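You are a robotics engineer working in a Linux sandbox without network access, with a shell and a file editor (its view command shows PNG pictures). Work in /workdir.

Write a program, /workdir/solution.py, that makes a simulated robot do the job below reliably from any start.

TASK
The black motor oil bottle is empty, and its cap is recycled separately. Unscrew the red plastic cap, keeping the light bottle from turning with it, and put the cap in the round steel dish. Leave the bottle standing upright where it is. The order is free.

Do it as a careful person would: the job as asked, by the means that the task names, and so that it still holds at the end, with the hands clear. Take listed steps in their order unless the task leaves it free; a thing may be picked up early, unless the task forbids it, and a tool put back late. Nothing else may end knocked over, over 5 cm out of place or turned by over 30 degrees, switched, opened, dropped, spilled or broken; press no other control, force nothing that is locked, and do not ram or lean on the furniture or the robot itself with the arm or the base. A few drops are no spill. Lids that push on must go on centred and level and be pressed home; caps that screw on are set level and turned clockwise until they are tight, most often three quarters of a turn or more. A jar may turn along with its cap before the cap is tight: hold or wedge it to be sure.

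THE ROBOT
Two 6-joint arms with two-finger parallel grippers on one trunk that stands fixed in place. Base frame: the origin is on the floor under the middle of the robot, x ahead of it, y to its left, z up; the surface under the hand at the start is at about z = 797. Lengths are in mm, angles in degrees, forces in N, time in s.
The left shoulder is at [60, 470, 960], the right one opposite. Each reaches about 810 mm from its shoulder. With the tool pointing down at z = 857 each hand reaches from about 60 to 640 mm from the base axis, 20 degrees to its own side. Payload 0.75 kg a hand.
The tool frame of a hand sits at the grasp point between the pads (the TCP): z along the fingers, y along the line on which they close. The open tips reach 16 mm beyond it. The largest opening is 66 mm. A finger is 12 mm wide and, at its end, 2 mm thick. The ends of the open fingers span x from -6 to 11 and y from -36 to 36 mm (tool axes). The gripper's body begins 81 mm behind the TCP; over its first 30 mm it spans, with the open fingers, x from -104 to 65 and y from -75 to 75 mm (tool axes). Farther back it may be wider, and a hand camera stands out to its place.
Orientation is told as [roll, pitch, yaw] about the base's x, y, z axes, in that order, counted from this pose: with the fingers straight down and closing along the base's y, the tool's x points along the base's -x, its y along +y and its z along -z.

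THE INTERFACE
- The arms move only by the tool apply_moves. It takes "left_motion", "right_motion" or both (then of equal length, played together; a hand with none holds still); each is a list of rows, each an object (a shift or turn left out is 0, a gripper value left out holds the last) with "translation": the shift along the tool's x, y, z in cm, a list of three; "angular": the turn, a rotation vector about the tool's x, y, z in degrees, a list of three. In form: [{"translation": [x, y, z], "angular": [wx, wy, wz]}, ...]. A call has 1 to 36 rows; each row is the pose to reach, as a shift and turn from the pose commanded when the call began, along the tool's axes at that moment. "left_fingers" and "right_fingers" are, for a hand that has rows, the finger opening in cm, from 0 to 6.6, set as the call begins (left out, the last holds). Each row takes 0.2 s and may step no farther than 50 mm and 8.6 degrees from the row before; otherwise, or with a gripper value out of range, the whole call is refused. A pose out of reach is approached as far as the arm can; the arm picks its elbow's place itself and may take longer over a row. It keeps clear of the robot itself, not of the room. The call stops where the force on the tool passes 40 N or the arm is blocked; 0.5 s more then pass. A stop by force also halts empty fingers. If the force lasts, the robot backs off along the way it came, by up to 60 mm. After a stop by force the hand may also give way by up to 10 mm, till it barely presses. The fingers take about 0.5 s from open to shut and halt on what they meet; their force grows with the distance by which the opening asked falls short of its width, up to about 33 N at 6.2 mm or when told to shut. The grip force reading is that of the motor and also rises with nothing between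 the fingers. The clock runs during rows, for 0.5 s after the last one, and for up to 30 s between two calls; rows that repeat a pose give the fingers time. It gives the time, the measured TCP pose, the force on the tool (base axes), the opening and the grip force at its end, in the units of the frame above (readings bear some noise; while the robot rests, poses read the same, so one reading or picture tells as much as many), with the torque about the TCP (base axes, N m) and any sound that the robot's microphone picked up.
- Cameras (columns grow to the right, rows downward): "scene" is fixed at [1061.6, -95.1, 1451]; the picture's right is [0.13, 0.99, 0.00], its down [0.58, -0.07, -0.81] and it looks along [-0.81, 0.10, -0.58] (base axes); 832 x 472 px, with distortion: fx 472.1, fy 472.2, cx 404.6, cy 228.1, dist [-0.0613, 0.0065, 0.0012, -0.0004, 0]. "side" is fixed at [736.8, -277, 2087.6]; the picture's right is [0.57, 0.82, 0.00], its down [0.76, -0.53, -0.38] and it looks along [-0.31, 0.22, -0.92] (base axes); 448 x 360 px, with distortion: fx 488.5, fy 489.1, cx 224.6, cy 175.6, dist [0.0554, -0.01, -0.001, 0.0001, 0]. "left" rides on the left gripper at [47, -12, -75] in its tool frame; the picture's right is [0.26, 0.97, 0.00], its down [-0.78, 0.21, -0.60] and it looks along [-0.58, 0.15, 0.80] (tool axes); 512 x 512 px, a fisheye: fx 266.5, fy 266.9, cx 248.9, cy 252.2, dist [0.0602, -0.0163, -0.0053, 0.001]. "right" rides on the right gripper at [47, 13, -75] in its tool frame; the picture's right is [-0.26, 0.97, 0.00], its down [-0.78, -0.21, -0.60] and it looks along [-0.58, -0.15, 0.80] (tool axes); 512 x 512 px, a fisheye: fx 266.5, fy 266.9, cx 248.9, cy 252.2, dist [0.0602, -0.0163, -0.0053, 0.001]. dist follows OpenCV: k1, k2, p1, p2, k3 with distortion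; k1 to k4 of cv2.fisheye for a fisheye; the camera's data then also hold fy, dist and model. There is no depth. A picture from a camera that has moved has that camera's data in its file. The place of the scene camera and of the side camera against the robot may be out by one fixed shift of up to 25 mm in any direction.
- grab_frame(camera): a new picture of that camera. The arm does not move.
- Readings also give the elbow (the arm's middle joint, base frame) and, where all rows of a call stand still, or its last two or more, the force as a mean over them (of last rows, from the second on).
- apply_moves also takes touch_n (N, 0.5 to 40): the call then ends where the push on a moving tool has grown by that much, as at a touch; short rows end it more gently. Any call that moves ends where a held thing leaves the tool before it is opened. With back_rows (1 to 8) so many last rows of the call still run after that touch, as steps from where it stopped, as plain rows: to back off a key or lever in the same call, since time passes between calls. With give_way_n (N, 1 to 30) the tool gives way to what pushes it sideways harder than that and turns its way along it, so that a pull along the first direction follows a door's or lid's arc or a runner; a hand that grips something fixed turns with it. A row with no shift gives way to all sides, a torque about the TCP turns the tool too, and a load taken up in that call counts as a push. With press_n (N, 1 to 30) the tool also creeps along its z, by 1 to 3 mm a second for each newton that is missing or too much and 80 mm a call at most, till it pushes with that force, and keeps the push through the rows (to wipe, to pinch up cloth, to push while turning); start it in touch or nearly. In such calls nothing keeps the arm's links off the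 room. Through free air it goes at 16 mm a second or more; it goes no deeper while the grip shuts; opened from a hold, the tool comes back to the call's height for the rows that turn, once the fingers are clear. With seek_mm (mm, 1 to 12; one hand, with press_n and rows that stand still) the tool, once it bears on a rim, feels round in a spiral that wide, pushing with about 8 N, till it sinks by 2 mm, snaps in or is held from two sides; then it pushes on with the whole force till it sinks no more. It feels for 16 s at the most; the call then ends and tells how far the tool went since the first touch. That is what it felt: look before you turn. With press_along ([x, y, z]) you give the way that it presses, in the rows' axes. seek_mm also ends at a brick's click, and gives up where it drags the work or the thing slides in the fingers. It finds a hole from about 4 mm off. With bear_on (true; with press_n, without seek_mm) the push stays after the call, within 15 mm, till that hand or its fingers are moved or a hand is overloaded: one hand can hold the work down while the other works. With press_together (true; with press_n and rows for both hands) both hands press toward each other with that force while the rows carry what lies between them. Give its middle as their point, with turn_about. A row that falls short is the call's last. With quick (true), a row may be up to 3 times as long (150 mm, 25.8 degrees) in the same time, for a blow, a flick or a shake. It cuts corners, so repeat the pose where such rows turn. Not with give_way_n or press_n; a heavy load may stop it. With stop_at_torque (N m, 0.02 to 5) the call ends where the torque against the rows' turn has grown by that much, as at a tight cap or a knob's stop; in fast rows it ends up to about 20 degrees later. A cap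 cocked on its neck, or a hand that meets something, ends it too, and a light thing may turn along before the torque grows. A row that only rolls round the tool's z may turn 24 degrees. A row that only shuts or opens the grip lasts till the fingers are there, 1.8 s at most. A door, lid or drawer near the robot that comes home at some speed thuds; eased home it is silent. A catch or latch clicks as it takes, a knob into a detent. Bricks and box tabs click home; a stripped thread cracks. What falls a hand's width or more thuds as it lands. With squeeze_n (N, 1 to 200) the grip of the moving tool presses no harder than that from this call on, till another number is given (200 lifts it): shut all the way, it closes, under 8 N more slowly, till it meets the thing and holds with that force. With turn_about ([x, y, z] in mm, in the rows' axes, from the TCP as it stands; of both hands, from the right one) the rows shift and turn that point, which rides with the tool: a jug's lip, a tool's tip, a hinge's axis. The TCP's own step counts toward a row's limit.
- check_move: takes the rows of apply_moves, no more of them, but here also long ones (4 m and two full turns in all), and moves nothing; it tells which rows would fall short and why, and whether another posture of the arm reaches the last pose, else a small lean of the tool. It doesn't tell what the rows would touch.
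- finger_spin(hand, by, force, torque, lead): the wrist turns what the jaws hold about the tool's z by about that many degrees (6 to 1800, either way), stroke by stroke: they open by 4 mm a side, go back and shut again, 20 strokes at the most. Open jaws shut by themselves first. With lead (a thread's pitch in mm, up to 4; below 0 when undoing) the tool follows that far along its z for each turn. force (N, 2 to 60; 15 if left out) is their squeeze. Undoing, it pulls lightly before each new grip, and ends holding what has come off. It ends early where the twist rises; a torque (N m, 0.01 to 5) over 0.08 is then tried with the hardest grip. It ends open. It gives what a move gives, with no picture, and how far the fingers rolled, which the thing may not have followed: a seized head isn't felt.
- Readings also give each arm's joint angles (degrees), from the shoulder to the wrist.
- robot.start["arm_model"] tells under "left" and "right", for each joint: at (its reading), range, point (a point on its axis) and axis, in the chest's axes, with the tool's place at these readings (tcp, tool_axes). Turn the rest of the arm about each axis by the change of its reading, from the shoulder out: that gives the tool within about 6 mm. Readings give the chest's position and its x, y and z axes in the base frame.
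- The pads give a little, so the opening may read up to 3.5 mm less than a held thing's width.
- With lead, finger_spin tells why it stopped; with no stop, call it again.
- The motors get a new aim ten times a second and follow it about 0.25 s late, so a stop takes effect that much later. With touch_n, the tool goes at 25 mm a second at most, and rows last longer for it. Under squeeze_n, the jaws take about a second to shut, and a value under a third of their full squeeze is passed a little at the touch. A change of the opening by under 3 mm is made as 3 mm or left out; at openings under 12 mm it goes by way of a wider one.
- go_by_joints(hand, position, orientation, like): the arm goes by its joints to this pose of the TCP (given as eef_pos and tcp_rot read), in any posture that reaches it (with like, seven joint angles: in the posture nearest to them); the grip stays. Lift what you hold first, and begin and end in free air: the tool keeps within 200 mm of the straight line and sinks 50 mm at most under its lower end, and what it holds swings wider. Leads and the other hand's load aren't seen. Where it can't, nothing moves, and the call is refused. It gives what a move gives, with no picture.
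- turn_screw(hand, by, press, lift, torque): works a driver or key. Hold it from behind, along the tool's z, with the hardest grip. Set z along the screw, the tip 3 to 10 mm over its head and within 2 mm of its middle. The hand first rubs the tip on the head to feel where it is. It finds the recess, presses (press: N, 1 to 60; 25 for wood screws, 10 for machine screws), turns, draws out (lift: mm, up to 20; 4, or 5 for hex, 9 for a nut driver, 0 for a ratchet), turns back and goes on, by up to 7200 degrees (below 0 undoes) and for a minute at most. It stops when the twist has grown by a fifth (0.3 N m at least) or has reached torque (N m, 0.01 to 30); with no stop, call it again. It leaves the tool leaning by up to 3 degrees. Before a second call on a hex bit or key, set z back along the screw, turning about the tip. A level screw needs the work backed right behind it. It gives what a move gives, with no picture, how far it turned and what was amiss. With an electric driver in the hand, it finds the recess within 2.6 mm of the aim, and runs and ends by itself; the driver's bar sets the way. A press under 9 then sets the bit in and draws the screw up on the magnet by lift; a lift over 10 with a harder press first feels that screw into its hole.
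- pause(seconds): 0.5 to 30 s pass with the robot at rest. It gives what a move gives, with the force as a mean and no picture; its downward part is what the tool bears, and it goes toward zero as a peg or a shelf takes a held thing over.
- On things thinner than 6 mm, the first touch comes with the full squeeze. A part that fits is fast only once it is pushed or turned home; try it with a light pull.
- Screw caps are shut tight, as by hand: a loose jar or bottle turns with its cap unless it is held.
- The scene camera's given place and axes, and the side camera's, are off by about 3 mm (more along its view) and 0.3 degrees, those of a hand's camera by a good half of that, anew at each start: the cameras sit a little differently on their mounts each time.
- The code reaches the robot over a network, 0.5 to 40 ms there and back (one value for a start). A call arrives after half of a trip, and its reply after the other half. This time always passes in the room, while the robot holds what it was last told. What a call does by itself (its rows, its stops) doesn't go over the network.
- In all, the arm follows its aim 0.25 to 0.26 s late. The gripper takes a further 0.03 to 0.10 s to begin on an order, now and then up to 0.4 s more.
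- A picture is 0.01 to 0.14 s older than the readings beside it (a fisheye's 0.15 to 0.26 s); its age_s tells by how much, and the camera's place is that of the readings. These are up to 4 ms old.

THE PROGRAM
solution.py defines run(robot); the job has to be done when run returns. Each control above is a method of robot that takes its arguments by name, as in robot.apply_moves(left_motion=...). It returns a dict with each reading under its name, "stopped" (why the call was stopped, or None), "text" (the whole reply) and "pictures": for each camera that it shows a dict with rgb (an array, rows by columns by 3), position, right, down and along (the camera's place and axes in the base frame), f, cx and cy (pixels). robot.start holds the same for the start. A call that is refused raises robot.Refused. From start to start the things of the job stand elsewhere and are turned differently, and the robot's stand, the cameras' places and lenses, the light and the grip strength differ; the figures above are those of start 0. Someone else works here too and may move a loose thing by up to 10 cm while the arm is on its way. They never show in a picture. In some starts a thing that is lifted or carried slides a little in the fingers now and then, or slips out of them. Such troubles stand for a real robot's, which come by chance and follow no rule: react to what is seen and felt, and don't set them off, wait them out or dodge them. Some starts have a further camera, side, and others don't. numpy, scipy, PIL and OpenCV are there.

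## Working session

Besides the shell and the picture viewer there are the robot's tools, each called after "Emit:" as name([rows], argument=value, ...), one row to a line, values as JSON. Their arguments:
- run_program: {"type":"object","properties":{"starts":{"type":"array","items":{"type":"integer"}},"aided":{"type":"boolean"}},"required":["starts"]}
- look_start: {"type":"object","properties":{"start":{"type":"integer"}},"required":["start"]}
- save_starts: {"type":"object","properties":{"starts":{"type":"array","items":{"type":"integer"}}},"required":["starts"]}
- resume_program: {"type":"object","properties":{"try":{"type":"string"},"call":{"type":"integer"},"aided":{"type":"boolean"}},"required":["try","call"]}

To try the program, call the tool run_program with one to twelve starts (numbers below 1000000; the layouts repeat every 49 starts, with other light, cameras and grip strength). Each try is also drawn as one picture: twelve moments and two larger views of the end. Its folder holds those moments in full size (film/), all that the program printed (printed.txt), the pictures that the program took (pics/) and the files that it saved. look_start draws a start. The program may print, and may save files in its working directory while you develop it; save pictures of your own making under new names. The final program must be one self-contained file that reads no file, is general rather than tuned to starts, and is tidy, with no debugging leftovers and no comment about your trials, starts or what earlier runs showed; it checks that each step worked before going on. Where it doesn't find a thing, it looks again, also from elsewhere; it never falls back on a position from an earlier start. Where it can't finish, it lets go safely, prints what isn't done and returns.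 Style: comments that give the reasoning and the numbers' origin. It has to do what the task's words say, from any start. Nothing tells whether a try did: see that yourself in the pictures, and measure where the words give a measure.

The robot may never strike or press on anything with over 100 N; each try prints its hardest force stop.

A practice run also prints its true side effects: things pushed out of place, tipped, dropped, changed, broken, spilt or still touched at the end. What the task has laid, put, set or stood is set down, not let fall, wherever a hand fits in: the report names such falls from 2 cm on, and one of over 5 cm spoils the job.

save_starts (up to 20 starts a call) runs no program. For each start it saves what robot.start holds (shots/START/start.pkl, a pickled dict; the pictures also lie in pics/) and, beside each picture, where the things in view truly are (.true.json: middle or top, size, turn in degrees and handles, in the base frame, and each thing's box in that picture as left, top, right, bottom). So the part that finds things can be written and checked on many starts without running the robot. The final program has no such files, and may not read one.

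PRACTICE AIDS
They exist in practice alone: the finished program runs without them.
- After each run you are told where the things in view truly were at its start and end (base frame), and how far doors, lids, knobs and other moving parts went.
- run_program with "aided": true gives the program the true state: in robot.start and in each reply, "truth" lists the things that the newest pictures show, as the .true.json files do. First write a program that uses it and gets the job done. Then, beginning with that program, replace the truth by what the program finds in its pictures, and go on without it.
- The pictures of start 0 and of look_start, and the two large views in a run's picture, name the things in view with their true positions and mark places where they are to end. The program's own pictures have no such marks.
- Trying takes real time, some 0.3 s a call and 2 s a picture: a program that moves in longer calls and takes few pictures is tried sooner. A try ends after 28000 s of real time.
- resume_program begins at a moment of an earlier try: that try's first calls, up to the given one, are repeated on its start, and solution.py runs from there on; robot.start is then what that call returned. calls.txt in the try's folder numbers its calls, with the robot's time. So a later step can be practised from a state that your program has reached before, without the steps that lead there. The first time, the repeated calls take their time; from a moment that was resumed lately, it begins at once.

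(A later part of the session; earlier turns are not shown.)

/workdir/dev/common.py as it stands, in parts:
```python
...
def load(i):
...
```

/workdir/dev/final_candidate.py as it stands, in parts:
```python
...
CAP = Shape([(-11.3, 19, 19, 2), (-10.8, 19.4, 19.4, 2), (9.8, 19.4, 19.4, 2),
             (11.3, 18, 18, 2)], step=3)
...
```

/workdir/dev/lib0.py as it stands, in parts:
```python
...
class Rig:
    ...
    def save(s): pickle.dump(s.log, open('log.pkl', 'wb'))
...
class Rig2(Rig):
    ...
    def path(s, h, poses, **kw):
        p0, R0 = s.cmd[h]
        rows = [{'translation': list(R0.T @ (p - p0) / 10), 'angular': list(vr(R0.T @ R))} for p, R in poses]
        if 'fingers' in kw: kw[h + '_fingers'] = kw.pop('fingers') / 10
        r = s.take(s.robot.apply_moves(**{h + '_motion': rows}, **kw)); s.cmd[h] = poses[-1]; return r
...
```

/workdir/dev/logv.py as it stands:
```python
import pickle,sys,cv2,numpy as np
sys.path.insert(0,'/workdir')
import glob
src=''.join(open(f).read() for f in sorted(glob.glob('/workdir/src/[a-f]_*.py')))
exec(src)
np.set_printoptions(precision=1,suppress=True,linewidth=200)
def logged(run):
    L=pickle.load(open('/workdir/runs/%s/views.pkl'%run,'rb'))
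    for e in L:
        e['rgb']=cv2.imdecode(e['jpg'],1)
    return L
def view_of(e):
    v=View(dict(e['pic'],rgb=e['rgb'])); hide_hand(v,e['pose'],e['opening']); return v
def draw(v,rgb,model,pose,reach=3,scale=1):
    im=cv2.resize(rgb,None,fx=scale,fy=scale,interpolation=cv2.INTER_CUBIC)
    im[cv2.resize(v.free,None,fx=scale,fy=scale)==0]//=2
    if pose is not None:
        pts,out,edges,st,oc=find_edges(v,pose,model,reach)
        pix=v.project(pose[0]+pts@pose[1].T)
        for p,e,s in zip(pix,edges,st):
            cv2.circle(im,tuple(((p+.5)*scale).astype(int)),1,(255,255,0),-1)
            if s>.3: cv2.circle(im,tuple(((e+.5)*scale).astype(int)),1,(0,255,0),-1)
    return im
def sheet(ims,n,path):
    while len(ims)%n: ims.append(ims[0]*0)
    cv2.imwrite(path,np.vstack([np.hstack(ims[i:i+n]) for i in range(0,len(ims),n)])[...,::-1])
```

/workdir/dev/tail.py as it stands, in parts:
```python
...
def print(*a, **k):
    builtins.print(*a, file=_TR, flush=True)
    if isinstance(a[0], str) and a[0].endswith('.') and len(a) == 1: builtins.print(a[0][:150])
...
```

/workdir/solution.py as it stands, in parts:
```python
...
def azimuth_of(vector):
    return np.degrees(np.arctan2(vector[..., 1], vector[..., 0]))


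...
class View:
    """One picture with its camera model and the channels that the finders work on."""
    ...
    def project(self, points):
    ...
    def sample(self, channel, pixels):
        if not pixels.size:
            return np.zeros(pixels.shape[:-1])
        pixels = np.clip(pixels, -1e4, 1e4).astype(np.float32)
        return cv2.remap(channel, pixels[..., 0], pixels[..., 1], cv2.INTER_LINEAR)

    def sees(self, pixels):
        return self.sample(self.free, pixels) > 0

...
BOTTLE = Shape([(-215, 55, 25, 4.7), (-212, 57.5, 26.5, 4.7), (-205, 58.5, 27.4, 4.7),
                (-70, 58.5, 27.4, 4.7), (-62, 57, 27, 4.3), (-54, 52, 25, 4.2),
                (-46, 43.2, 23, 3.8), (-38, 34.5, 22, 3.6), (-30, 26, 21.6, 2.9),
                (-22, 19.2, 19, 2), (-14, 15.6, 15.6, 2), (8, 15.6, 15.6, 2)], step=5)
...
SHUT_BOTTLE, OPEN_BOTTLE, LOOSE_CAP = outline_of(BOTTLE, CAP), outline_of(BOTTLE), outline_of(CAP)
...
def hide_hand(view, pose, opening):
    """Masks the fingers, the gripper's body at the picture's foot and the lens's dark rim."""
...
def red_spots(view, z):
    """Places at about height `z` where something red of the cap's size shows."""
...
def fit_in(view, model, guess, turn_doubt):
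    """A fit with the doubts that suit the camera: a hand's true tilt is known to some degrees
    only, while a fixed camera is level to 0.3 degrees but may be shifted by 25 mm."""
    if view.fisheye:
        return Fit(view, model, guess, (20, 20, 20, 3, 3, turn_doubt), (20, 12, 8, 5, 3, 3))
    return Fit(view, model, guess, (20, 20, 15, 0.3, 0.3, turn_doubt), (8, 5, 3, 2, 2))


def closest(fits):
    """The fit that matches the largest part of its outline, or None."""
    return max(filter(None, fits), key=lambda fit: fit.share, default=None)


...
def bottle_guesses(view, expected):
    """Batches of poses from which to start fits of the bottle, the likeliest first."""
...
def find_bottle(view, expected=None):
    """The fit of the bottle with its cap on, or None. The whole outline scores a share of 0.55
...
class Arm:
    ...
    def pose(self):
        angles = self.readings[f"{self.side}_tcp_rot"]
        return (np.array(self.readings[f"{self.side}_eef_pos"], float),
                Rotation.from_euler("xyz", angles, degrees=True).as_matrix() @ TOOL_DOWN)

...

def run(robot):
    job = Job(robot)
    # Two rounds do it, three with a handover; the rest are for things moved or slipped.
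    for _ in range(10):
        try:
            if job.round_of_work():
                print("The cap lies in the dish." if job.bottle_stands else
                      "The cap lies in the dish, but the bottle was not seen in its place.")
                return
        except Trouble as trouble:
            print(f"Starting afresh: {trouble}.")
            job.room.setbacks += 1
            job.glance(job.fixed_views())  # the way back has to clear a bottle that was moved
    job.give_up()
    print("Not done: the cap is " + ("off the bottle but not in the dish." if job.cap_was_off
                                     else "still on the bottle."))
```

Emit:
run_program(starts=[853860,148402,28536,780528,567711,668081,925132,2127,100858], aided=false)

```text
start 853860: the program ran to its end; ended at 182 s after 163 calls; force stops 0; side effects: none; picture: runs/036_start853860/film.png
truly, at the start (base frame, mm): motor oil bottle middle [482.0, 60.0, 908.0], turned 6.0 degrees; lid middle [482.0, 60.0, 1012.0], turned 6.0 degrees; steel parts dish middle [633.0, -154.0, 818.0], turned -79.0 degrees
truly, at the end (base frame, mm): motor oil bottle middle [486.0, 59.0, 908.0], turned 7.0 degrees; lid middle [629.0, -155.0, 822.0], turned -83.0 degrees; steel parts dish middle [633.0, -154.0, 818.0], turned -79.0 degrees
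truly, parts that move: flashlight button slides from 0 (shut) to 2 (open) mm: -0 at the start, -0 to -0 on the way, -0 at the end; lockout tail cap turns from 0 (shut) to 90 (open) degrees: 0 at the start, 0 to 0 on the way, 0 at the end
The cap lies in the dish.

start 148402: the program ran to its end; ended at 177 s after 137 calls; force stops 0; side effects: none; picture: runs/036_start148402/film.png
truly, at the start (base frame, mm): motor oil bottle middle [453.0, 77.0, 908.0], turned -125.0 degrees; lid middle [453.0, 77.0, 1012.0], turned -125.0 degrees; steel parts dish middle [683.0, -118.0, 818.0], turned 75.0 degrees
truly, at the end (base frame, mm): motor oil bottle middle [453.0, 80.0, 908.0], turned -125.0 degrees; lid middle [676.0, -125.0, 822.0], turned 139.0 degrees; steel parts dish middle [683.0, -118.0, 818.0], turned 75.0 degrees
truly, parts that move: lockout tail cap turns from 0 (shut) to 90 (open) degrees: 0 at the start, 0 to 0 on the way, 0 at the end
The cap lies in the dish.

start 28536: the program ran to its end; ended at 146 s after 121 calls; force stops 0; side effects: none; picture: runs/036_start28536/film.png
truly, at the start (base frame, mm): motor oil bottle middle [427.0, 18.0, 908.0], turned -90.0 degrees; lid middle [427.0, 18.0, 1012.0], turned -90.0 degrees; steel parts dish middle [646.0, -218.0, 818.0], turned -79.0 degrees
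truly, at the end (base frame, mm): motor oil bottle middle [427.0, 15.0, 909.0], turned -89.0 degrees; lid middle [646.0, -220.0, 822.0], turned -177.0 degrees; steel parts dish middle [648.0, -220.0, 818.0], turned -77.0 degrees
truly, parts that move: lockout tail cap turns from 0 (shut) to 90 (open) degrees: 0 at the start, 0 to 0 on the way, 0 at the end
The cap lies in the dish.

start 780528: the program ran to its end; ended at 174 s after 148 calls; force stops 0; side effects: none; picture: runs/036_start780528/film.png
truly, at the start (base frame, mm): motor oil bottle middle [441.0, 56.0, 908.0], turned 105.0 degrees; lid middle [441.0, 56.0, 1012.0], turned 105.0 degrees; steel parts dish middle [599.0, -105.0, 818.0], turned 59.0 degrees
truly, at the end (base frame, mm): motor oil bottle middle [443.0, 54.0, 909.0], turned 105.0 degrees; lid middle [599.0, -106.0, 822.0], turned -2.0 degrees; steel parts dish middle [599.0, -105.0, 818.0], turned 59.0 degrees
The cap lies in the dish.

start 567711: the program ran to its end; ended at 141 s after 123 calls; force stops 0; side effects: none; picture: runs/036_start567711/film.png
truly, at the start (base frame, mm): motor oil bottle middle [368.0, 114.0, 908.0], turned 78.0 degrees; lid middle [368.0, 114.0, 1012.0], turned 78.0 degrees; steel parts dish middle [659.0, -161.0, 818.0], turned -87.0 degrees
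truly, at the end (base frame, mm): motor oil bottle middle [371.0, 112.0, 909.0], turned 77.0 degrees; lid middle [653.0, -162.0, 822.0], turned -31.0 degrees; steel parts dish middle [658.0, -162.0, 818.0], turned -86.0 degrees
truly, parts that move: lockout tail cap turns from 0 (shut) to 90 (open) degrees: 0 at the start, 0 to 0 on the way, 0 at the end
The cap lies in the dish.

start 668081: the program ran to its end; ended at 219 s after 177 calls; force stops 0; side effects: none; picture: runs/036_start668081/film.png
truly, at the start (base frame, mm): motor oil bottle middle [456.0, 163.0, 908.0], turned 20.0 degrees; lid middle [456.0, 163.0, 1012.0], turned 20.0 degrees; steel parts dish middle [593.0, -94.0, 818.0], turned -139.0 degrees
truly, at the end (base frame, mm): motor oil bottle middle [454.0, 162.0, 909.0], turned 20.0 degrees; lid middle [593.0, -96.0, 822.0], turned -87.0 degrees; steel parts dish middle [593.0, -94.0, 818.0], turned -139.0 degrees
truly, parts that move: lockout tail cap turns from 0 (shut) to 90 (open) degrees: 0 at the start, 0 to 0 on the way, 0 at the end
The cap lies in the dish.

start 925132: the program ran to its end; ended at 176 s after 153 calls; force stops 0; side effects: none; picture: runs/036_start925132/film.png
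truly, at the start (base frame, mm): motor oil bottle middle [474.0, 51.0, 908.0], turned 138.0 degrees; lid middle [474.0, 51.0, 1012.0], turned 138.0 degrees; steel parts dish middle [656.0, -195.0, 818.0], turned 17.0 degrees
truly, at the end (base frame, mm): motor oil bottle middle [477.0, 51.0, 909.0], turned 138.0 degrees; lid middle [653.0, -193.0, 822.0], turned 41.0 degrees; steel parts dish middle [657.0, -195.0, 818.0], turned 16.0 degrees
truly, parts that move: lockout tail cap turns from 0 (shut) to 90 (open) degrees: 0 at the start, 0 to 0 on the way, 0 at the end
The cap lies in the dish.

start 2127: the program ran to its end; ended at 157 s after 130 calls; force stops 0; side effects: none; picture: runs/036_start2127/film.png
truly, at the start (base frame, mm): motor oil bottle middle [385.0, 39.0, 908.0], turned 51.0 degrees; lid middle [385.0, 39.0, 1012.0], turned 51.0 degrees; steel parts dish middle [583.0, -2.0, 818.0], turned -137.0 degrees
truly, at the end (base frame, mm): motor oil bottle middle [383.0, 35.0, 909.0], turned 53.0 degrees; lid middle [585.0, 1.0, 822.0], turned -58.0 degrees; steel parts dish middle [584.0, -3.0, 818.0], turned -138.0 degrees
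truly, parts that move: lockout tail cap turns from 0 (shut) to 90 (open) degrees: 0 at the start, 0 to 0 on the way, 0 at the end
The cap lies in the dish.

start 100858: the program ran to its end; ended at 153 s after 128 calls; force stops 0; side effects: none; picture: runs/036_start100858/film.png
truly, at the start (base frame, mm): motor oil bottle middle [438.0, 70.0, 908.0], turned -14.0 degrees; lid middle [438.0, 70.0, 1012.0], turned -14.0 degrees; steel parts dish middle [585.0, -164.0, 818.0], turned 163.0 degrees
truly, at the end (base frame, mm): motor oil bottle middle [441.0, 71.0, 908.0], turned -15.0 degrees; lid middle [586.0, -165.0, 822.0], turned -105.0 degrees; steel parts dish middle [585.0, -164.0, 818.0], turned 163.0 degrees
truly, parts that move: lockout tail cap turns from 0 (shut) to 90 (open) degrees: 0 at the start, 0 to 0 on the way, 0 at the end
The cap lies in the dish.
```

View /workdir/runs/034_start84863/film.png

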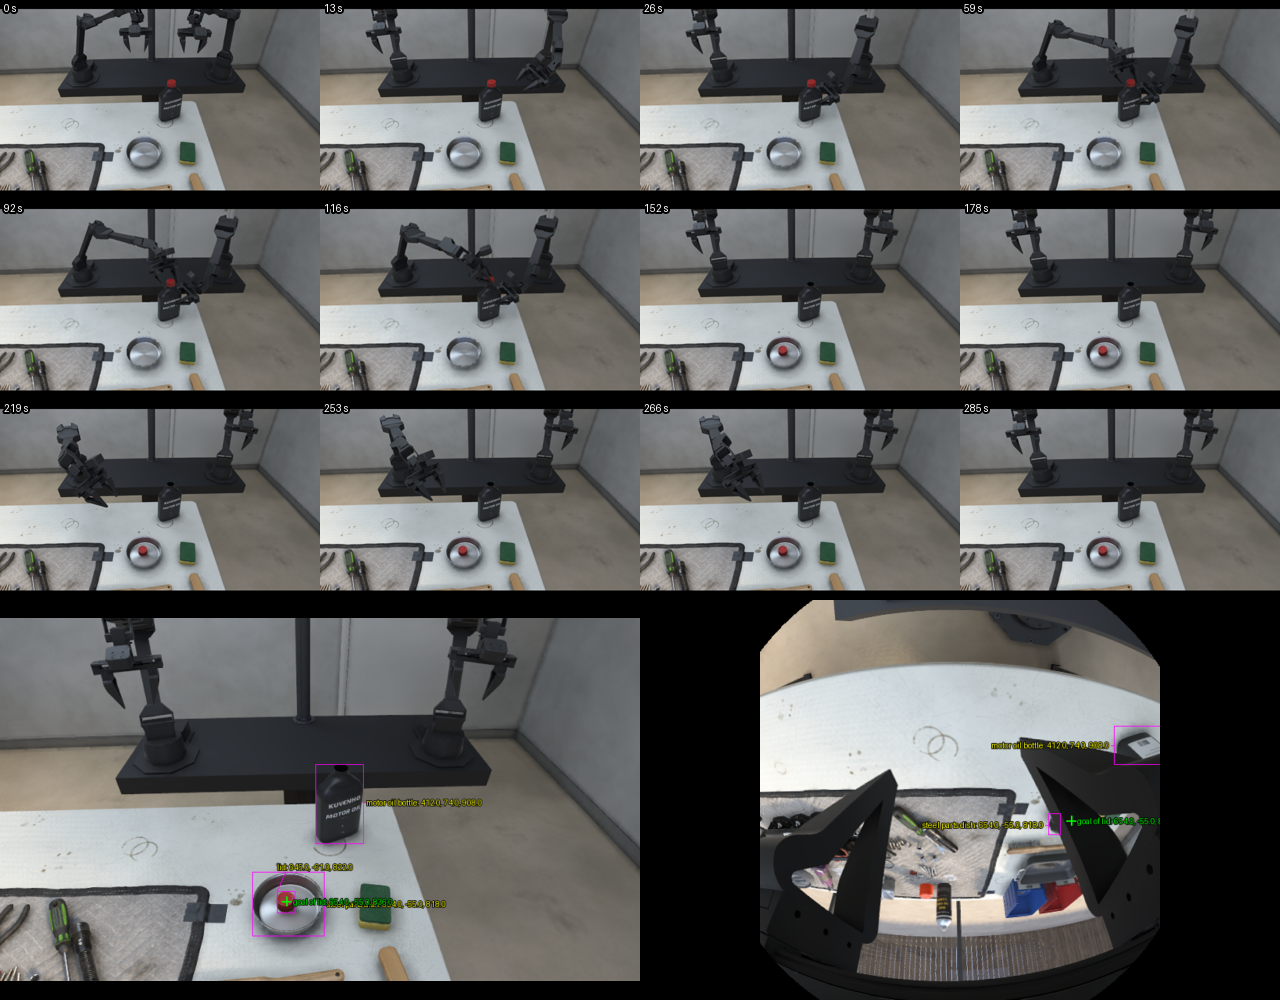

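```bash
cd /workdir && cat > dev/t_phantom.py <<'E'
import sys, json, glob, numpy as np, cv2
from PIL import Image
sys.path.insert(0,'.')
import solution as S
np.set_printoptions(precision=1, suppress=True)
def view(j):
    c=json.load(open(j)); c['rgb']=np.array(Image.open(j[:-5]+'.png').convert('RGB')); return S.View(c), c['rgb']
d=sys.argv[1]; shown=0
for j in sorted(glob.glob(d+'/pics/*_s*.json'))[-40:]:
    v,rgb=view(j); f=S.find_bottle(v)
    print(j.split('/')[-1], f and (f.pose[0], '%.0f'%S.azimuth_of(f.pose[1][:,0]), round(f.share,2), round(f.cap_share,2), round(f.support)), S.red_spots(v,S.CAP_Z))
    if f and f.pose[0][0]>480 and not shown:
        shown=1; im=cv2.resize(rgb,None,fx=2,fy=2,interpolation=cv2.INTER_CUBIC)
        p,_,_=S.SHUT_BOTTLE((v.eye-f.pose[0])@f.pose[1])
        for u in v.project(f.pose[0]+p@f.pose[1].T): cv2.circle(im,tuple((u*2+.5).astype(int)),1,(0,255,0),-1)
        Image.fromarray(im).save('dev/phantom.png')
E
python dev/t_phantom.py runs/034_start84863
```

```text
023_scene.json (array([ 408.3,   87.9, 1018.9]), '112', np.float64(0.8), np.float64(0.98), 126) [array([ 397.8,   89.4, 1012. ])]
024_side.json (array([ 411.3,   84.3, 1014.3]), '114', np.float64(0.82), np.float64(0.98), 124) [array([ 411.5,   85.9, 1012. ])]
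026_scene.json (array([ 408.3,   87.9, 1018.8]), '112', np.float64(0.8), np.float64(0.98), 126) [array([ 397.8,   89.5, 1012. ])]
027_side.json (array([ 411.3,   84.3, 1014.4]), '114', np.float64(0.82), np.float64(0.98), 124) [array([ 411.6,   85.8, 1012. ])]
148_scene.json None [array([ 777.4,  -43.5, 1012. ])]
149_side.json (array([ 641.8,  -63.2, 1004.4]), '53', np.float64(0.51), np.float64(0.33), 77) [array([ 635.6,  -68.3, 1012. ])]
165_scene.json None [array([ 777.3,  -43.5, 1012. ])]
166_side.json (array([ 642. ,  -63.4, 1003.9]), '52', np.float64(0.51), np.float64(0.34), 77) [array([ 635.5,  -68.3, 1012. ])]
170_scene.json None [array([ 777.4,  -43.5, 1012. ])]
171_side.json (array([ 641.4,  -62.9, 1003.4]), '56', np.float64(0.5), np.float64(0.31), 75) [array([ 635.5,  -68.3, 1012. ])]
176_scene.json None [array([ 777.4,  -43.5, 1012. ])]
177_side.json (array([ 641.9,  -63. , 1004.4]), '52', np.float64(0.51), np.float64(0.31), 77) [array([ 635.3,  -68.1, 1012. ])]
180_scene.json None [array([ 777.4,  -43.5, 1012. ])]
181_side.json (array([ 641.7,  -63.1, 1004.1]), '53', np.float64(0.51), np.float64(0.32), 76) [array([ 635.5,  -68.3, 1012. ])]
190_scene.json None [array([ 777.3,  -43.4, 1012. ])]
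191_side.json (array([ 642. ,  -63.2, 1004. ]), '51', np.float64(0.52), np.float64(0.33), 78) [array([ 635.4,  -68.2, 1012. ])]
196_scene.json None [array([ 777.4,  -43.5, 1012. ])]
197_side.json (array([ 643.2,  -64. , 1007.9]), '48', np.float64(0.5), np.float64(0.33), 75) [array([ 635.6,  -68.3, 1012. ])]
205_scene.json None [array([ 777.4,  -43.5, 1012. ])]
206_side.json None [array([ 635.3,  -68.1, 1012. ])]
209_scene.json None [array([ 777.4,  -43.5, 1012. ])]
210_side.json (array([ 641.8,  -63.2, 1004.8]), '53', np.float64(0.51), np.float64(0.33), 77) [array([ 635.3,  -68.1, 1012. ])]
214_scene.json None [array([ 777.4,  -43.5, 1012. ])]
215_side.json None [array([ 635.3,  -68.1, 1012. ])]
217_scene.json None [array([ 777.4,  -43.5, 1012. ])]
218_side.json (array([ 643.1,  -64. , 1008. ]), '48', np.float64(0.5), np.float64(0.33), 75) [array([ 635.5,  -68.3, 1012. ])]
222_scene.json None [array([ 777.4,  -43.5, 1012. ])]
223_side.json (array([ 641.5,  -63. , 1005.8]), '54', np.float64(0.51), np.float64(0.31), 76) [array([ 635.3,  -68.1, 1012. ])]
225_scene.json None [array([ 777.4,  -43.5, 1012. ])]
226_side.json (array([ 643.3,  -64.5, 1009. ]), '48', np.float64(0.52), np.float64(0.33), 77) [array([ 635.5,  -68.3, 1012. ])]
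234_scene.json None [array([ 777.4,  -43.5, 1012. ])]
235_side.json (array([ 643. ,  -64.3, 1009.1]), '52', np.float64(0.5), np.float64(0.34), 75) [array([ 635.4,  -68.2, 1012. ])]
240_scene.json None [array([ 777.4,  -43.5, 1012. ])]
241_side.json (array([ 642.2,  -63.5, 1004.7]), '52', np.float64(0.51), np.float64(0.34), 77) [array([ 635.6,  -68.3, 1012. ])]
245_scene.json None [array([ 777.4,  -43.5, 1012. ])]
246_side.json (array([ 643.1,  -64.5, 1009.8]), '51', np.float64(0.5), np.float64(0.33), 75) [array([ 635.3,  -68.1, 1012. ])]
248_scene.json None [array([ 777.4,  -43.5, 1012. ])]
249_side.json (array([ 641.8,  -63.2, 1004.5]), '53', np.float64(0.51), np.float64(0.32), 76) [array([ 635.3,  -68.1, 1012. ])]
256_scene.json None [array([ 777.4,  -43.5, 1012. ])]
257_side.json (array([ 641.7,  -63.1, 1005.1]), '53', np.float64(0.51), np.float64(0.31), 76) [array([ 635.3,  -68.1, 1012. ])]
```

View /workdir/dev/phantom.png

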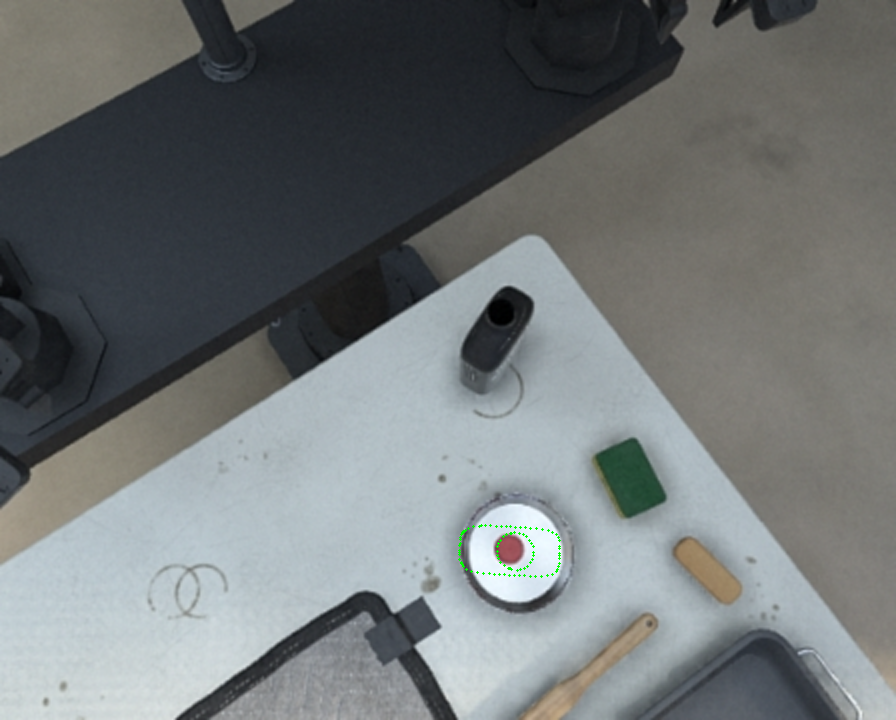

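```bash
cd /workdir && cat dev/t_relog.py; cat > dev/t_dark.py <<'E'
import sys, json, glob, pickle, numpy as np, cv2
from PIL import Image
sys.path.insert(0,'.')
import solution as S
np.set_printoptions(precision=2, suppress=True, linewidth=200)
def view(j):
    c=json.load(open(j)); c['rgb']=np.array(Image.open(j[:-5]+'.png').convert('RGB')); return S.View(c)
def dark(v,pose):
    P=S.BOTTLE.points; keep=(np.sum((P-(v.eye-pose[0])@pose[1])*S.BOTTLE.normals,axis=-1)<0)&(P[...,2]<-20)
    px=v.project(pose[0]+P[keep][None]@pose[1].T); g=v.sample(v.grey,px)[v.sees(px)]
    return np.percentile(g,[25,50])/np.percentile(v.grey,80)
mode=sys.argv[1]; out=[]
if mode=='fixed':
    for d in sorted(glob.glob('runs/0[123]*_start*')):
        if int(d[5:8])<15: continue
        try: txt=open(d+'/printed.txt').read()
        except: continue
        if 'The cap lies' not in txt and '84863' not in d: continue
        for cam in ('scene','side'):
            js=sorted(glob.glob(d+'/pics/*_%s.json'%cam))
            if len(js)<3: continue
            v=view(js[1]); f=S.find_bottle(v)
            out.append(('true',cam,d,f and (f.share,f.cap_share,*dark(v,f.pose))))
            v=view(js[-1]); fits=[S.fit_in(v,S.SHUT_BOTTLE,g,15) for b in S.bottle_guesses(v,None) for g in b]
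            f=S.closest(fits)
            out.append(('false',cam,d,f and (f.share,f.cap_share,*dark(v,f.pose))))
else:
    for p in sorted(glob.glob('runs/0[123]*_start*/views.pkl')):
        if int(p[5:8])<15: continue
        for k,e in enumerate(pickle.load(open(p,'rb'))):
            for name,a,r in e['fits']:
                if name=='find_bottle' and r:
                    v=S.View(dict(e['pic'],rgb=cv2.imdecode(e['jpg'],1))); S.hide_hand(v,e['pose'],e['opening'])
                    out.append(('true','hand',(p,k),(r[1],r[2],*dark(v,r[0]))))
pickle.dump(out,open('/tmp/dark_%s.pkl'%mode,'wb'))
for key in sorted({o[:2] for o in out}):
    A=np.array([o[3] for o in out if o[:2]==key and o[3]])
    print(key,len(A),'none',sum(1 for o in out if o[:2]==key and not o[3]))
    for i,n in enumerate(('share','cap','d25','d50')): print('   ',n,np.percentile(A[:,i],[0,1,10,50,90,99,100]))
E
sed -i 's/^def run(robot):$/def run(robot):/' solution.py; (timeout 560 python dev/t_dark.py hand > /tmp/dh.txt 2>&1 & timeout 560 python dev/t_dark.py fixed > /tmp/df.txt 2>&1; wait); cat /tmp/dh.txt /tmp/df.txt
```

```text
# refits all logged bottle sightings with the present finder and lists those that differ
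exec(open('/workdir/dev/logv.py').read())
import os,time
for run in sys.argv[1:]:
    run=os.path.basename(run); L=logged(run); sh=[]; t=time.time()
    for i,e in enumerate(L):
        for name,a,r in e['fits']:
            if name!='find_bottle' or not a: continue
            f=find_bottle(view_of(e),*a)
            sh.append(f.share if f else 0)
            if (f is None)!=(r is None) or (f and length(f.pose[0]-r[0][0])>2.5):
                print(' ',run,i,r and (r[0][0],'%.2f'%r[1]),'->',f and (f.pose[0],'%.2f'%f.share))
    print(run,'shares',np.sort(sh)[:4]*100,'%.2fs'%((time.time()-t)/max(len(sh),1)))
('true', 'hand') 941 none 0
    share [0.47 0.58 0.68 0.78 0.88 0.92 0.96]
    cap [0.26 0.48 0.73 0.95 0.98 0.99 0.99]
    d25 [0.07 0.08 0.11 0.19 0.26 0.33 0.35]
    d50 [0.13 0.14 0.21 0.28 0.35 0.44 0.55]
('false', 'scene') 135 none 1
    share [0.1  0.1  0.12 0.16 0.27 0.46 0.48]
    cap [0.19 0.2  0.23 0.29 0.41 0.76 0.8 ]
    d25 [0.15 0.16 0.39 0.67 0.84 0.88 0.96]
    d50 [0.35 0.36 0.67 0.96 1.09 1.18 1.2 ]
('false', 'side') 130 none 4
    share [0.11 0.12 0.15 0.24 0.38 0.48 0.51]
    cap [0.11 0.13 0.23 0.31 0.38 0.97 0.98]
    d25 [0.26 0.4  0.64 0.71 0.94 1.32 1.33]
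    d50 [0.45 0.56 0.89 1.11 1.32 1.38 1.39]
('true', 'scene') 135 none 1
    share [0.61 0.65 0.73 0.85 0.97 0.98 0.98]
    cap [0.94 0.95 0.97 0.98 0.99 0.99 0.99]
    d25 [0.13 0.14 0.21 0.24 0.27 0.29 0.31]
    d50 [0.21 0.22 0.25 0.29 0.34 0.39 0.4 ]
('true', 'side') 134 none 0
    share [0.68 0.68 0.75 0.84 0.94 0.97 0.97]
    cap [0.91 0.92 0.96 0.98 0.99 1.   1.  ]
    d25 [0.18 0.19 0.21 0.23 0.25 0.27 0.3 ]
    d50 [0.25 0.26 0.33 0.39 0.45 0.47 0.48]
```

```bash
cd /workdir && python - <<'E'
import pickle,numpy as np
np.set_printoptions(precision=2, suppress=True)
o=pickle.load(open('/tmp/dark_fixed.pkl','rb'))
for x in o:
    if x[0]=='false' and x[3] and (x[3][0]>0.38 or x[3][2]<0.5 and x[3][0]>0.2): print(x[1],x[2],np.array(x[3]))
print([x for x in o if x[0]=='true' and not x[3]])
E
```

```text
scene runs/015_start58 [0.41 0.56 0.17 0.35]
side runs/015_start59 [0.48 0.22 0.69 1.2 ]
side runs/016_start21 [0.48 0.16 0.65 1.21]
side runs/016_start4 [0.39 0.29 0.76 1.27]
scene runs/016_start6 [0.36 0.54 0.15 0.42]
side runs/017_start0 [0.4  0.32 0.68 0.95]
scene runs/017_start12 [0.22 0.32 0.39 0.91]
side runs/017_start21 [0.49 0.17 0.64 1.22]
scene runs/017_start4 [0.34 0.69 0.2  0.45]
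scene runs/018_start1 [0.24 0.33 0.38 0.93]
scene runs/019_start61 [0.23 0.26 0.42 0.9 ]
scene runs/019_start62 [0.39 0.54 0.24 0.37]
side runs/019_start62 [0.27 0.85 0.35 0.5 ]
scene runs/019_start69 [0.47 0.66 0.15 0.36]
scene runs/019_start72 [0.21 0.33 0.46 0.68]
scene runs/020_start40 [0.27 0.23 0.48 0.87]
side runs/020_start41 [0.46 0.38 0.73 1.23]
scene runs/020_start47 [0.48 0.8  0.16 0.36]
scene runs/022_start400849 [0.21 0.24 0.5  0.85]
scene runs/022_start754144 [0.44 0.67 0.2  0.39]
scene runs/023_start72 [0.21 0.33 0.44 0.7 ]
side runs/031_start164691 [0.45 0.22 0.67 1.22]
scene runs/032_start196043 [0.21 0.32 0.49 0.9 ]
side runs/032_start887352 [0.38 0.11 0.78 1.3 ]
scene runs/033_start851486 [0.21 0.37 0.35 0.54]
side runs/033_start920473 [0.35 0.48 0.26 0.45]
side runs/034_start84863 [0.51 0.33 0.74 1.32]
side runs/035_start412072 [0.39 0.36 0.73 1.11]
scene runs/035_start810216 [0.37 0.54 0.2  0.43]
scene runs/035_start904655 [0.42 0.28 0.8  1.14]
scene runs/036_start148402 [0.34 0.52 0.22 0.45]
side runs/036_start148402 [0.43 0.38 0.87 1.26]
scene runs/036_start2127 [0.34 0.49 0.21 0.37]
scene runs/036_start853860 [0.33 0.8  0.2  0.39]
[('true', 'scene', 'runs/019_start69', None)]
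```

```bash
cd /workdir && cat > dev/t_ph2.py <<'E'
import sys, json, glob, numpy as np, cv2
from PIL import Image
sys.path.insert(0,'.')
import solution as S
np.set_printoptions(precision=1, suppress=True)
tiles=[]
for d,k in (('020_start47',-1),('019_start69',-1),('019_start69',1),('022_start754144',-1),('036_start853860',-1),('015_start58',-1)):
    j=sorted(glob.glob('runs/%s/pics/*_scene.json'%d))[k]
    c=json.load(open(j)); c['rgb']=rgb=np.array(Image.open(j[:-5]+'.png').convert('RGB')); v=S.View(c)
    f=S.closest([S.fit_in(v,S.SHUT_BOTTLE,g,15) for b in S.bottle_guesses(v,None) for g in b])
    print(d,k,f and (f.pose[0],round(f.share,2),round(f.cap_share,2)),S.red_spots(v,S.CAP_Z))
    im=cv2.resize(rgb,None,fx=2,fy=2,interpolation=cv2.INTER_CUBIC)
    p,_,_=S.SHUT_BOTTLE((v.eye-f.pose[0])@f.pose[1]); U=v.project(f.pose[0]+p@f.pose[1].T)*2+.5
    for u in U: cv2.circle(im,tuple(u.astype(int)),1,(0,255,0),-1)
    m=U.mean(0); tiles.append(cv2.getRectSubPix(im,(500,400),(float(m[0]),float(m[1]))))
Image.fromarray(np.vstack([np.hstack(tiles[:3]),np.hstack(tiles[3:])])).save('dev/phantom2.png')
E
python dev/t_ph2.py
```

```text
020_start47 -1 (array([ 648.4, -618.1, 1019.1]), np.float64(0.48), np.float64(0.8)) [array([ 645.5, -616.7, 1012. ]), array([ 697.7, -571.3, 1012. ]), array([ 871.7, -510.5, 1012. ]), array([ 526. ,   18.7, 1012. ]), array([ 510. ,   71.1, 1012. ])]
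019_start69 -1 (array([ 629.6, -519.9, 1021.5]), np.float64(0.47), np.float64(0.66)) [array([ 637.7, -549.8, 1012. ]), array([ 686.2, -511.9, 1012. ]), array([ 628.8, -465.3, 1012. ]), array([ 821.9, -348.5, 1012. ]), array([ 519.8,  180.7, 1012. ])]
019_start69 1 (array([ 629.7, -520.5, 1021.3]), np.float64(0.46), np.float64(0.66)) [array([ 638.5, -550.8, 1012. ]), array([ 686. , -512.4, 1012. ]), array([ 822.3, -349.1, 1012. ])]
022_start754144 -1 (array([ 768.9, -537.5, 1004.8]), np.float64(0.44), np.float64(0.67)) [array([ 728.8, -585.5, 1012. ]), array([ 770.3, -522.8, 1012. ]), array([ 716., -488., 1012.]), array([ 757.8, -445.4, 1012. ]), array([ 600.9,  144.3, 1012. ])]
036_start853860 -1 (array([ 767. , -638.2, 1012.5]), np.float64(0.33), np.float64(0.8)) [array([ 766.5, -634.8, 1012. ]), array([ 638.9,  -35.9, 1012. ])]
015_start58 -1 (array([ 661. , -623.5, 1009.6]), np.float64(0.41), np.float64(0.56)) [array([ 659.2, -613.9, 1012. ]), array([ 708.7, -570.5, 1012. ]), array([ 882.9, -499.3, 1012. ]), array([ 589.1,   21. , 1012. ])]
```

View /workdir/dev/phantom2.png

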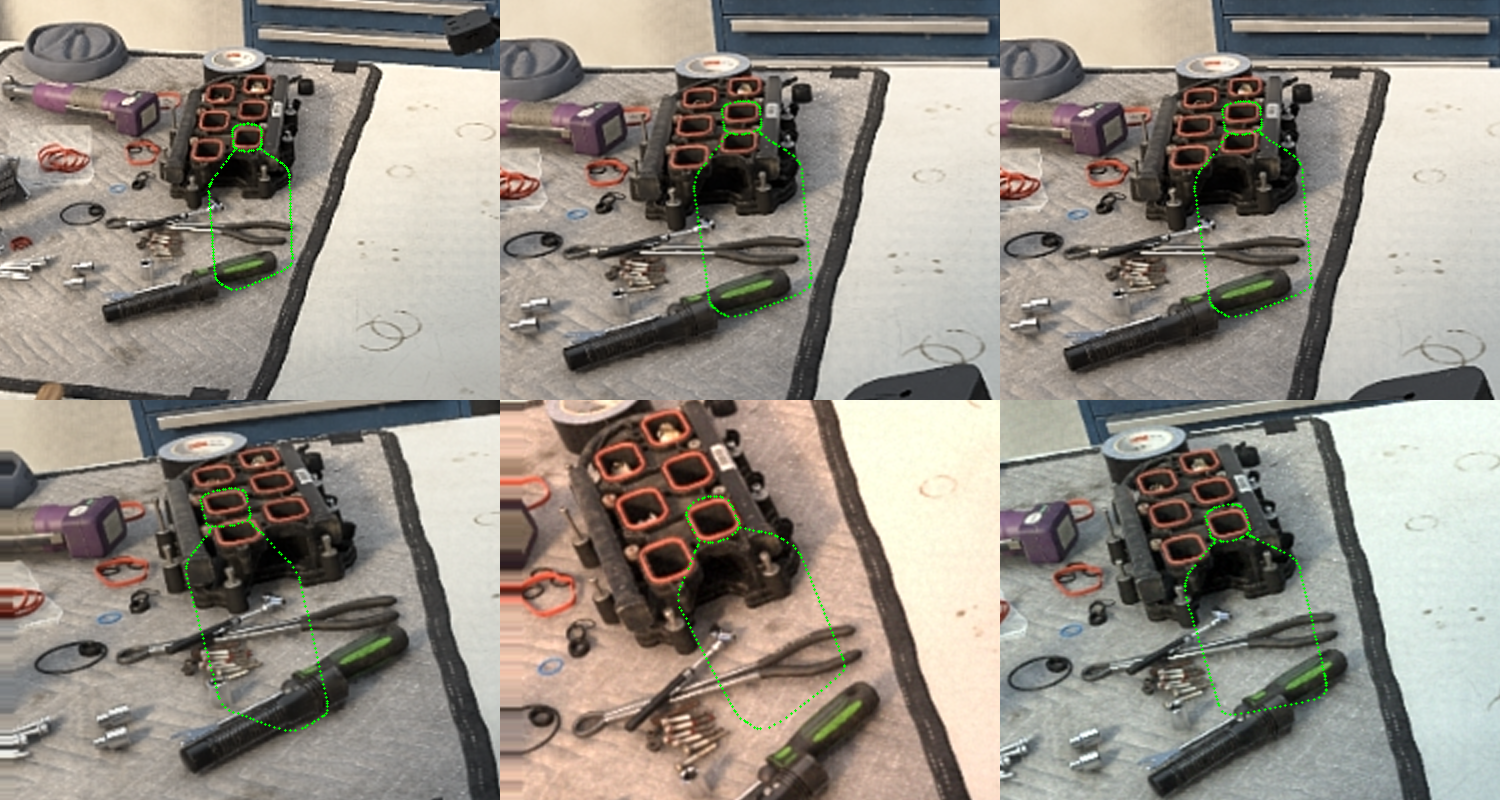

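```bash
cd /workdir && python - <<'E'
s=open('dev/t_dark.py').read()
s=s.replace("    return np.percentile(g,[25,50])/np.percentile(v.grey,80)",
"""    core=v.sample(v.redness,v.project(pose[0]+0.5*S.CAP.points@pose[1].T))
    return np.percentile(g,25)/np.percentile(v.grey,80), np.median(core), np.percentile(core,75)""")
s=s.replace("('share','cap','d25','d50')","('share','cap','d25','red50','red75')")
open('dev/t_dark.py','w').write(s)
E
(timeout 560 python dev/t_dark.py hand > /tmp/dh.txt 2>&1 & timeout 560 python dev/t_dark.py fixed > /tmp/df.txt 2>&1; wait); cat /tmp/dh.txt /tmp/df.txt; python - <<'E'
import pickle,numpy as np
np.set_printoptions(precision=2, suppress=True)
o=pickle.load(open('/tmp/dark_fixed.pkl','rb'))
for x in o:
    if x[0]=='false' and x[3] and x[3][2]<0.5: print(x[1],x[2],np.array(x[3]))
o=pickle.load(open('/tmp/dark_hand.pkl','rb'))
for x in sorted(o,key=lambda x:x[3][3])[:8]: print(x[2],np.array(x[3]))
E
ls runs/019_start69/pics | grep scene.png | head -3
```

```text
('true', 'hand') 941 none 0
    share [0.47 0.58 0.68 0.78 0.88 0.92 0.96]
    cap [0.26 0.48 0.73 0.95 0.98 0.99 0.99]
    d25 [0.07 0.08 0.11 0.19 0.26 0.33 0.35]
    red50 [-0.04 -0.03  0.03  0.42  0.45  0.49  0.53]
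    red75 [-0.03  0.02  0.23  0.45  0.49  0.52  0.55]
('false', 'scene') 135 none 1
    share [0.1  0.1  0.12 0.16 0.27 0.46 0.48]
    cap [0.19 0.2  0.23 0.29 0.41 0.76 0.8 ]
    d25 [0.15 0.16 0.39 0.67 0.84 0.88 0.96]
    red50 [-0.    0.01  0.17  0.33  0.38  0.42  0.43]
    red75 [0.02 0.03 0.2  0.37 0.46 0.49 0.49]
('false', 'side') 130 none 4
    share [0.11 0.12 0.15 0.24 0.38 0.48 0.51]
    cap [0.11 0.13 0.23 0.31 0.38 0.97 0.98]
    d25 [0.26 0.4  0.64 0.71 0.94 1.32 1.33]
    red50 [0.   0.01 0.18 0.27 0.3  0.31 0.31]
    red75 [0.   0.1  0.28 0.29 0.31 0.33 0.33]
('true', 'scene') 135 none 1
    share [0.61 0.65 0.73 0.85 0.97 0.98 0.98]
    cap [0.94 0.95 0.97 0.98 0.99 0.99 0.99]
    d25 [0.13 0.14 0.21 0.24 0.27 0.29 0.31]
    red50 [0.2  0.22 0.39 0.48 0.51 0.52 0.52]
    red75 [0.26 0.28 0.44 0.51 0.52 0.54 0.54]
('true', 'side') 134 none 0
    share [0.68 0.68 0.75 0.84 0.94 0.97 0.97]
    cap [0.91 0.92 0.96 0.98 0.99 1.   1.  ]
    d25 [0.18 0.19 0.21 0.23 0.25 0.27 0.3 ]
    red50 [0.29 0.3  0.32 0.37 0.46 0.47 0.48]
    red75 [0.29 0.3  0.32 0.38 0.46 0.49 0.49]
scene runs/015_start55 [0.19 0.38 0.39 0.34 0.4 ]
scene runs/015_start57 [0.19 0.28 0.42 0.31 0.32]
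scene runs/015_start58 [0.41 0.56 0.17 0.04 0.12]
scene runs/016_start21 [0.2  0.29 0.44 0.19 0.25]
scene runs/016_start6 [0.36 0.54 0.15 0.05 0.14]
scene runs/017_start12 [0.22 0.32 0.39 0.31 0.33]
scene runs/017_start21 [0.19 0.29 0.48 0.2  0.25]
scene runs/017_start4 [0.34 0.69 0.2  0.02 0.03]
scene runs/018_start1 [0.24 0.33 0.38 0.23 0.25]
scene runs/019_start61 [0.23 0.26 0.42 0.36 0.38]
scene runs/019_start62 [0.39 0.54 0.24 0.01 0.11]
side runs/019_start62 [0.27 0.85 0.35 0.   0.  ]
scene runs/019_start66 [0.16 0.22 0.44 0.35 0.45]
scene runs/019_start67 [0.16 0.24 0.42 0.37 0.41]
scene runs/019_start69 [0.47 0.66 0.15 0.14 0.18]
scene runs/019_start72 [0.21 0.33 0.46 0.38 0.47]
scene runs/020_start38 [0.12 0.27 0.46 0.42 0.47]
scene runs/020_start40 [0.27 0.23 0.48 0.24 0.31]
scene runs/020_start47 [0.48 0.8  0.16 0.06 0.12]
scene runs/022_start182753 [0.15 0.29 0.43 0.38 0.47]
scene runs/022_start252822 [0.14 0.27 0.5  0.33 0.42]
scene runs/022_start400849 [0.21 0.24 0.5  0.34 0.38]
scene runs/022_start754144 [0.44 0.67 0.2  0.13 0.18]
scene runs/023_start252822 [0.17 0.31 0.45 0.33 0.42]
scene runs/023_start72 [0.21 0.33 0.44 0.37 0.48]
scene runs/031_start22006 [0.18 0.34 0.46 0.37 0.42]
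scene runs/032_start196043 [0.21 0.32 0.49 0.34 0.39]
scene runs/032_start565257 [0.18 0.28 0.45 0.34 0.39]
scene runs/032_start741539 [0.2  0.34 0.42 0.35 0.38]
scene runs/033_start851486 [0.21 0.37 0.35 0.21 0.35]
side runs/033_start920473 [0.35 0.48 0.26 0.04 0.07]
scene runs/034_start21521 [0.17 0.27 0.49 0.29 0.34]
scene runs/035_start412072 [0.19 0.32 0.49 0.37 0.47]
scene runs/035_start810216 [0.37 0.54 0.2  0.   0.02]
scene runs/036_start148402 [0.34 0.52 0.22 0.13 0.17]
scene runs/036_start2127 [ 0.34  0.49  0.21 -0.    0.02]
scene runs/036_start668081 [0.17 0.27 0.47 0.38 0.43]
scene runs/036_start853860 [0.33 0.8  0.2  0.03 0.05]
('runs/017_start0/views.pkl', 29) [ 0.75  0.46  0.08 -0.04 -0.03]
('runs/017_start0/views.pkl', 24) [ 0.73  0.49  0.07 -0.04 -0.03]
('runs/031_start293323/views.pkl', 4) [ 0.62  0.68  0.07 -0.04  0.18]
('runs/017_start0/views.pkl', 28) [ 0.56  0.26  0.1  -0.04 -0.01]
('runs/018_start12/views.pkl', 3) [ 0.75  0.56  0.09 -0.03 -0.02]
('runs/017_start12/views.pkl', 3) [ 0.76  0.6   0.09 -0.03 -0.02]
('runs/017_start0/views.pkl', 23) [ 0.61  0.45  0.12 -0.03 -0.01]
('runs/016_start12/views.pkl', 3) [ 0.77  0.59  0.08 -0.03 -0.02]
000_scene.png
006_scene.png
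011_scene.png
```

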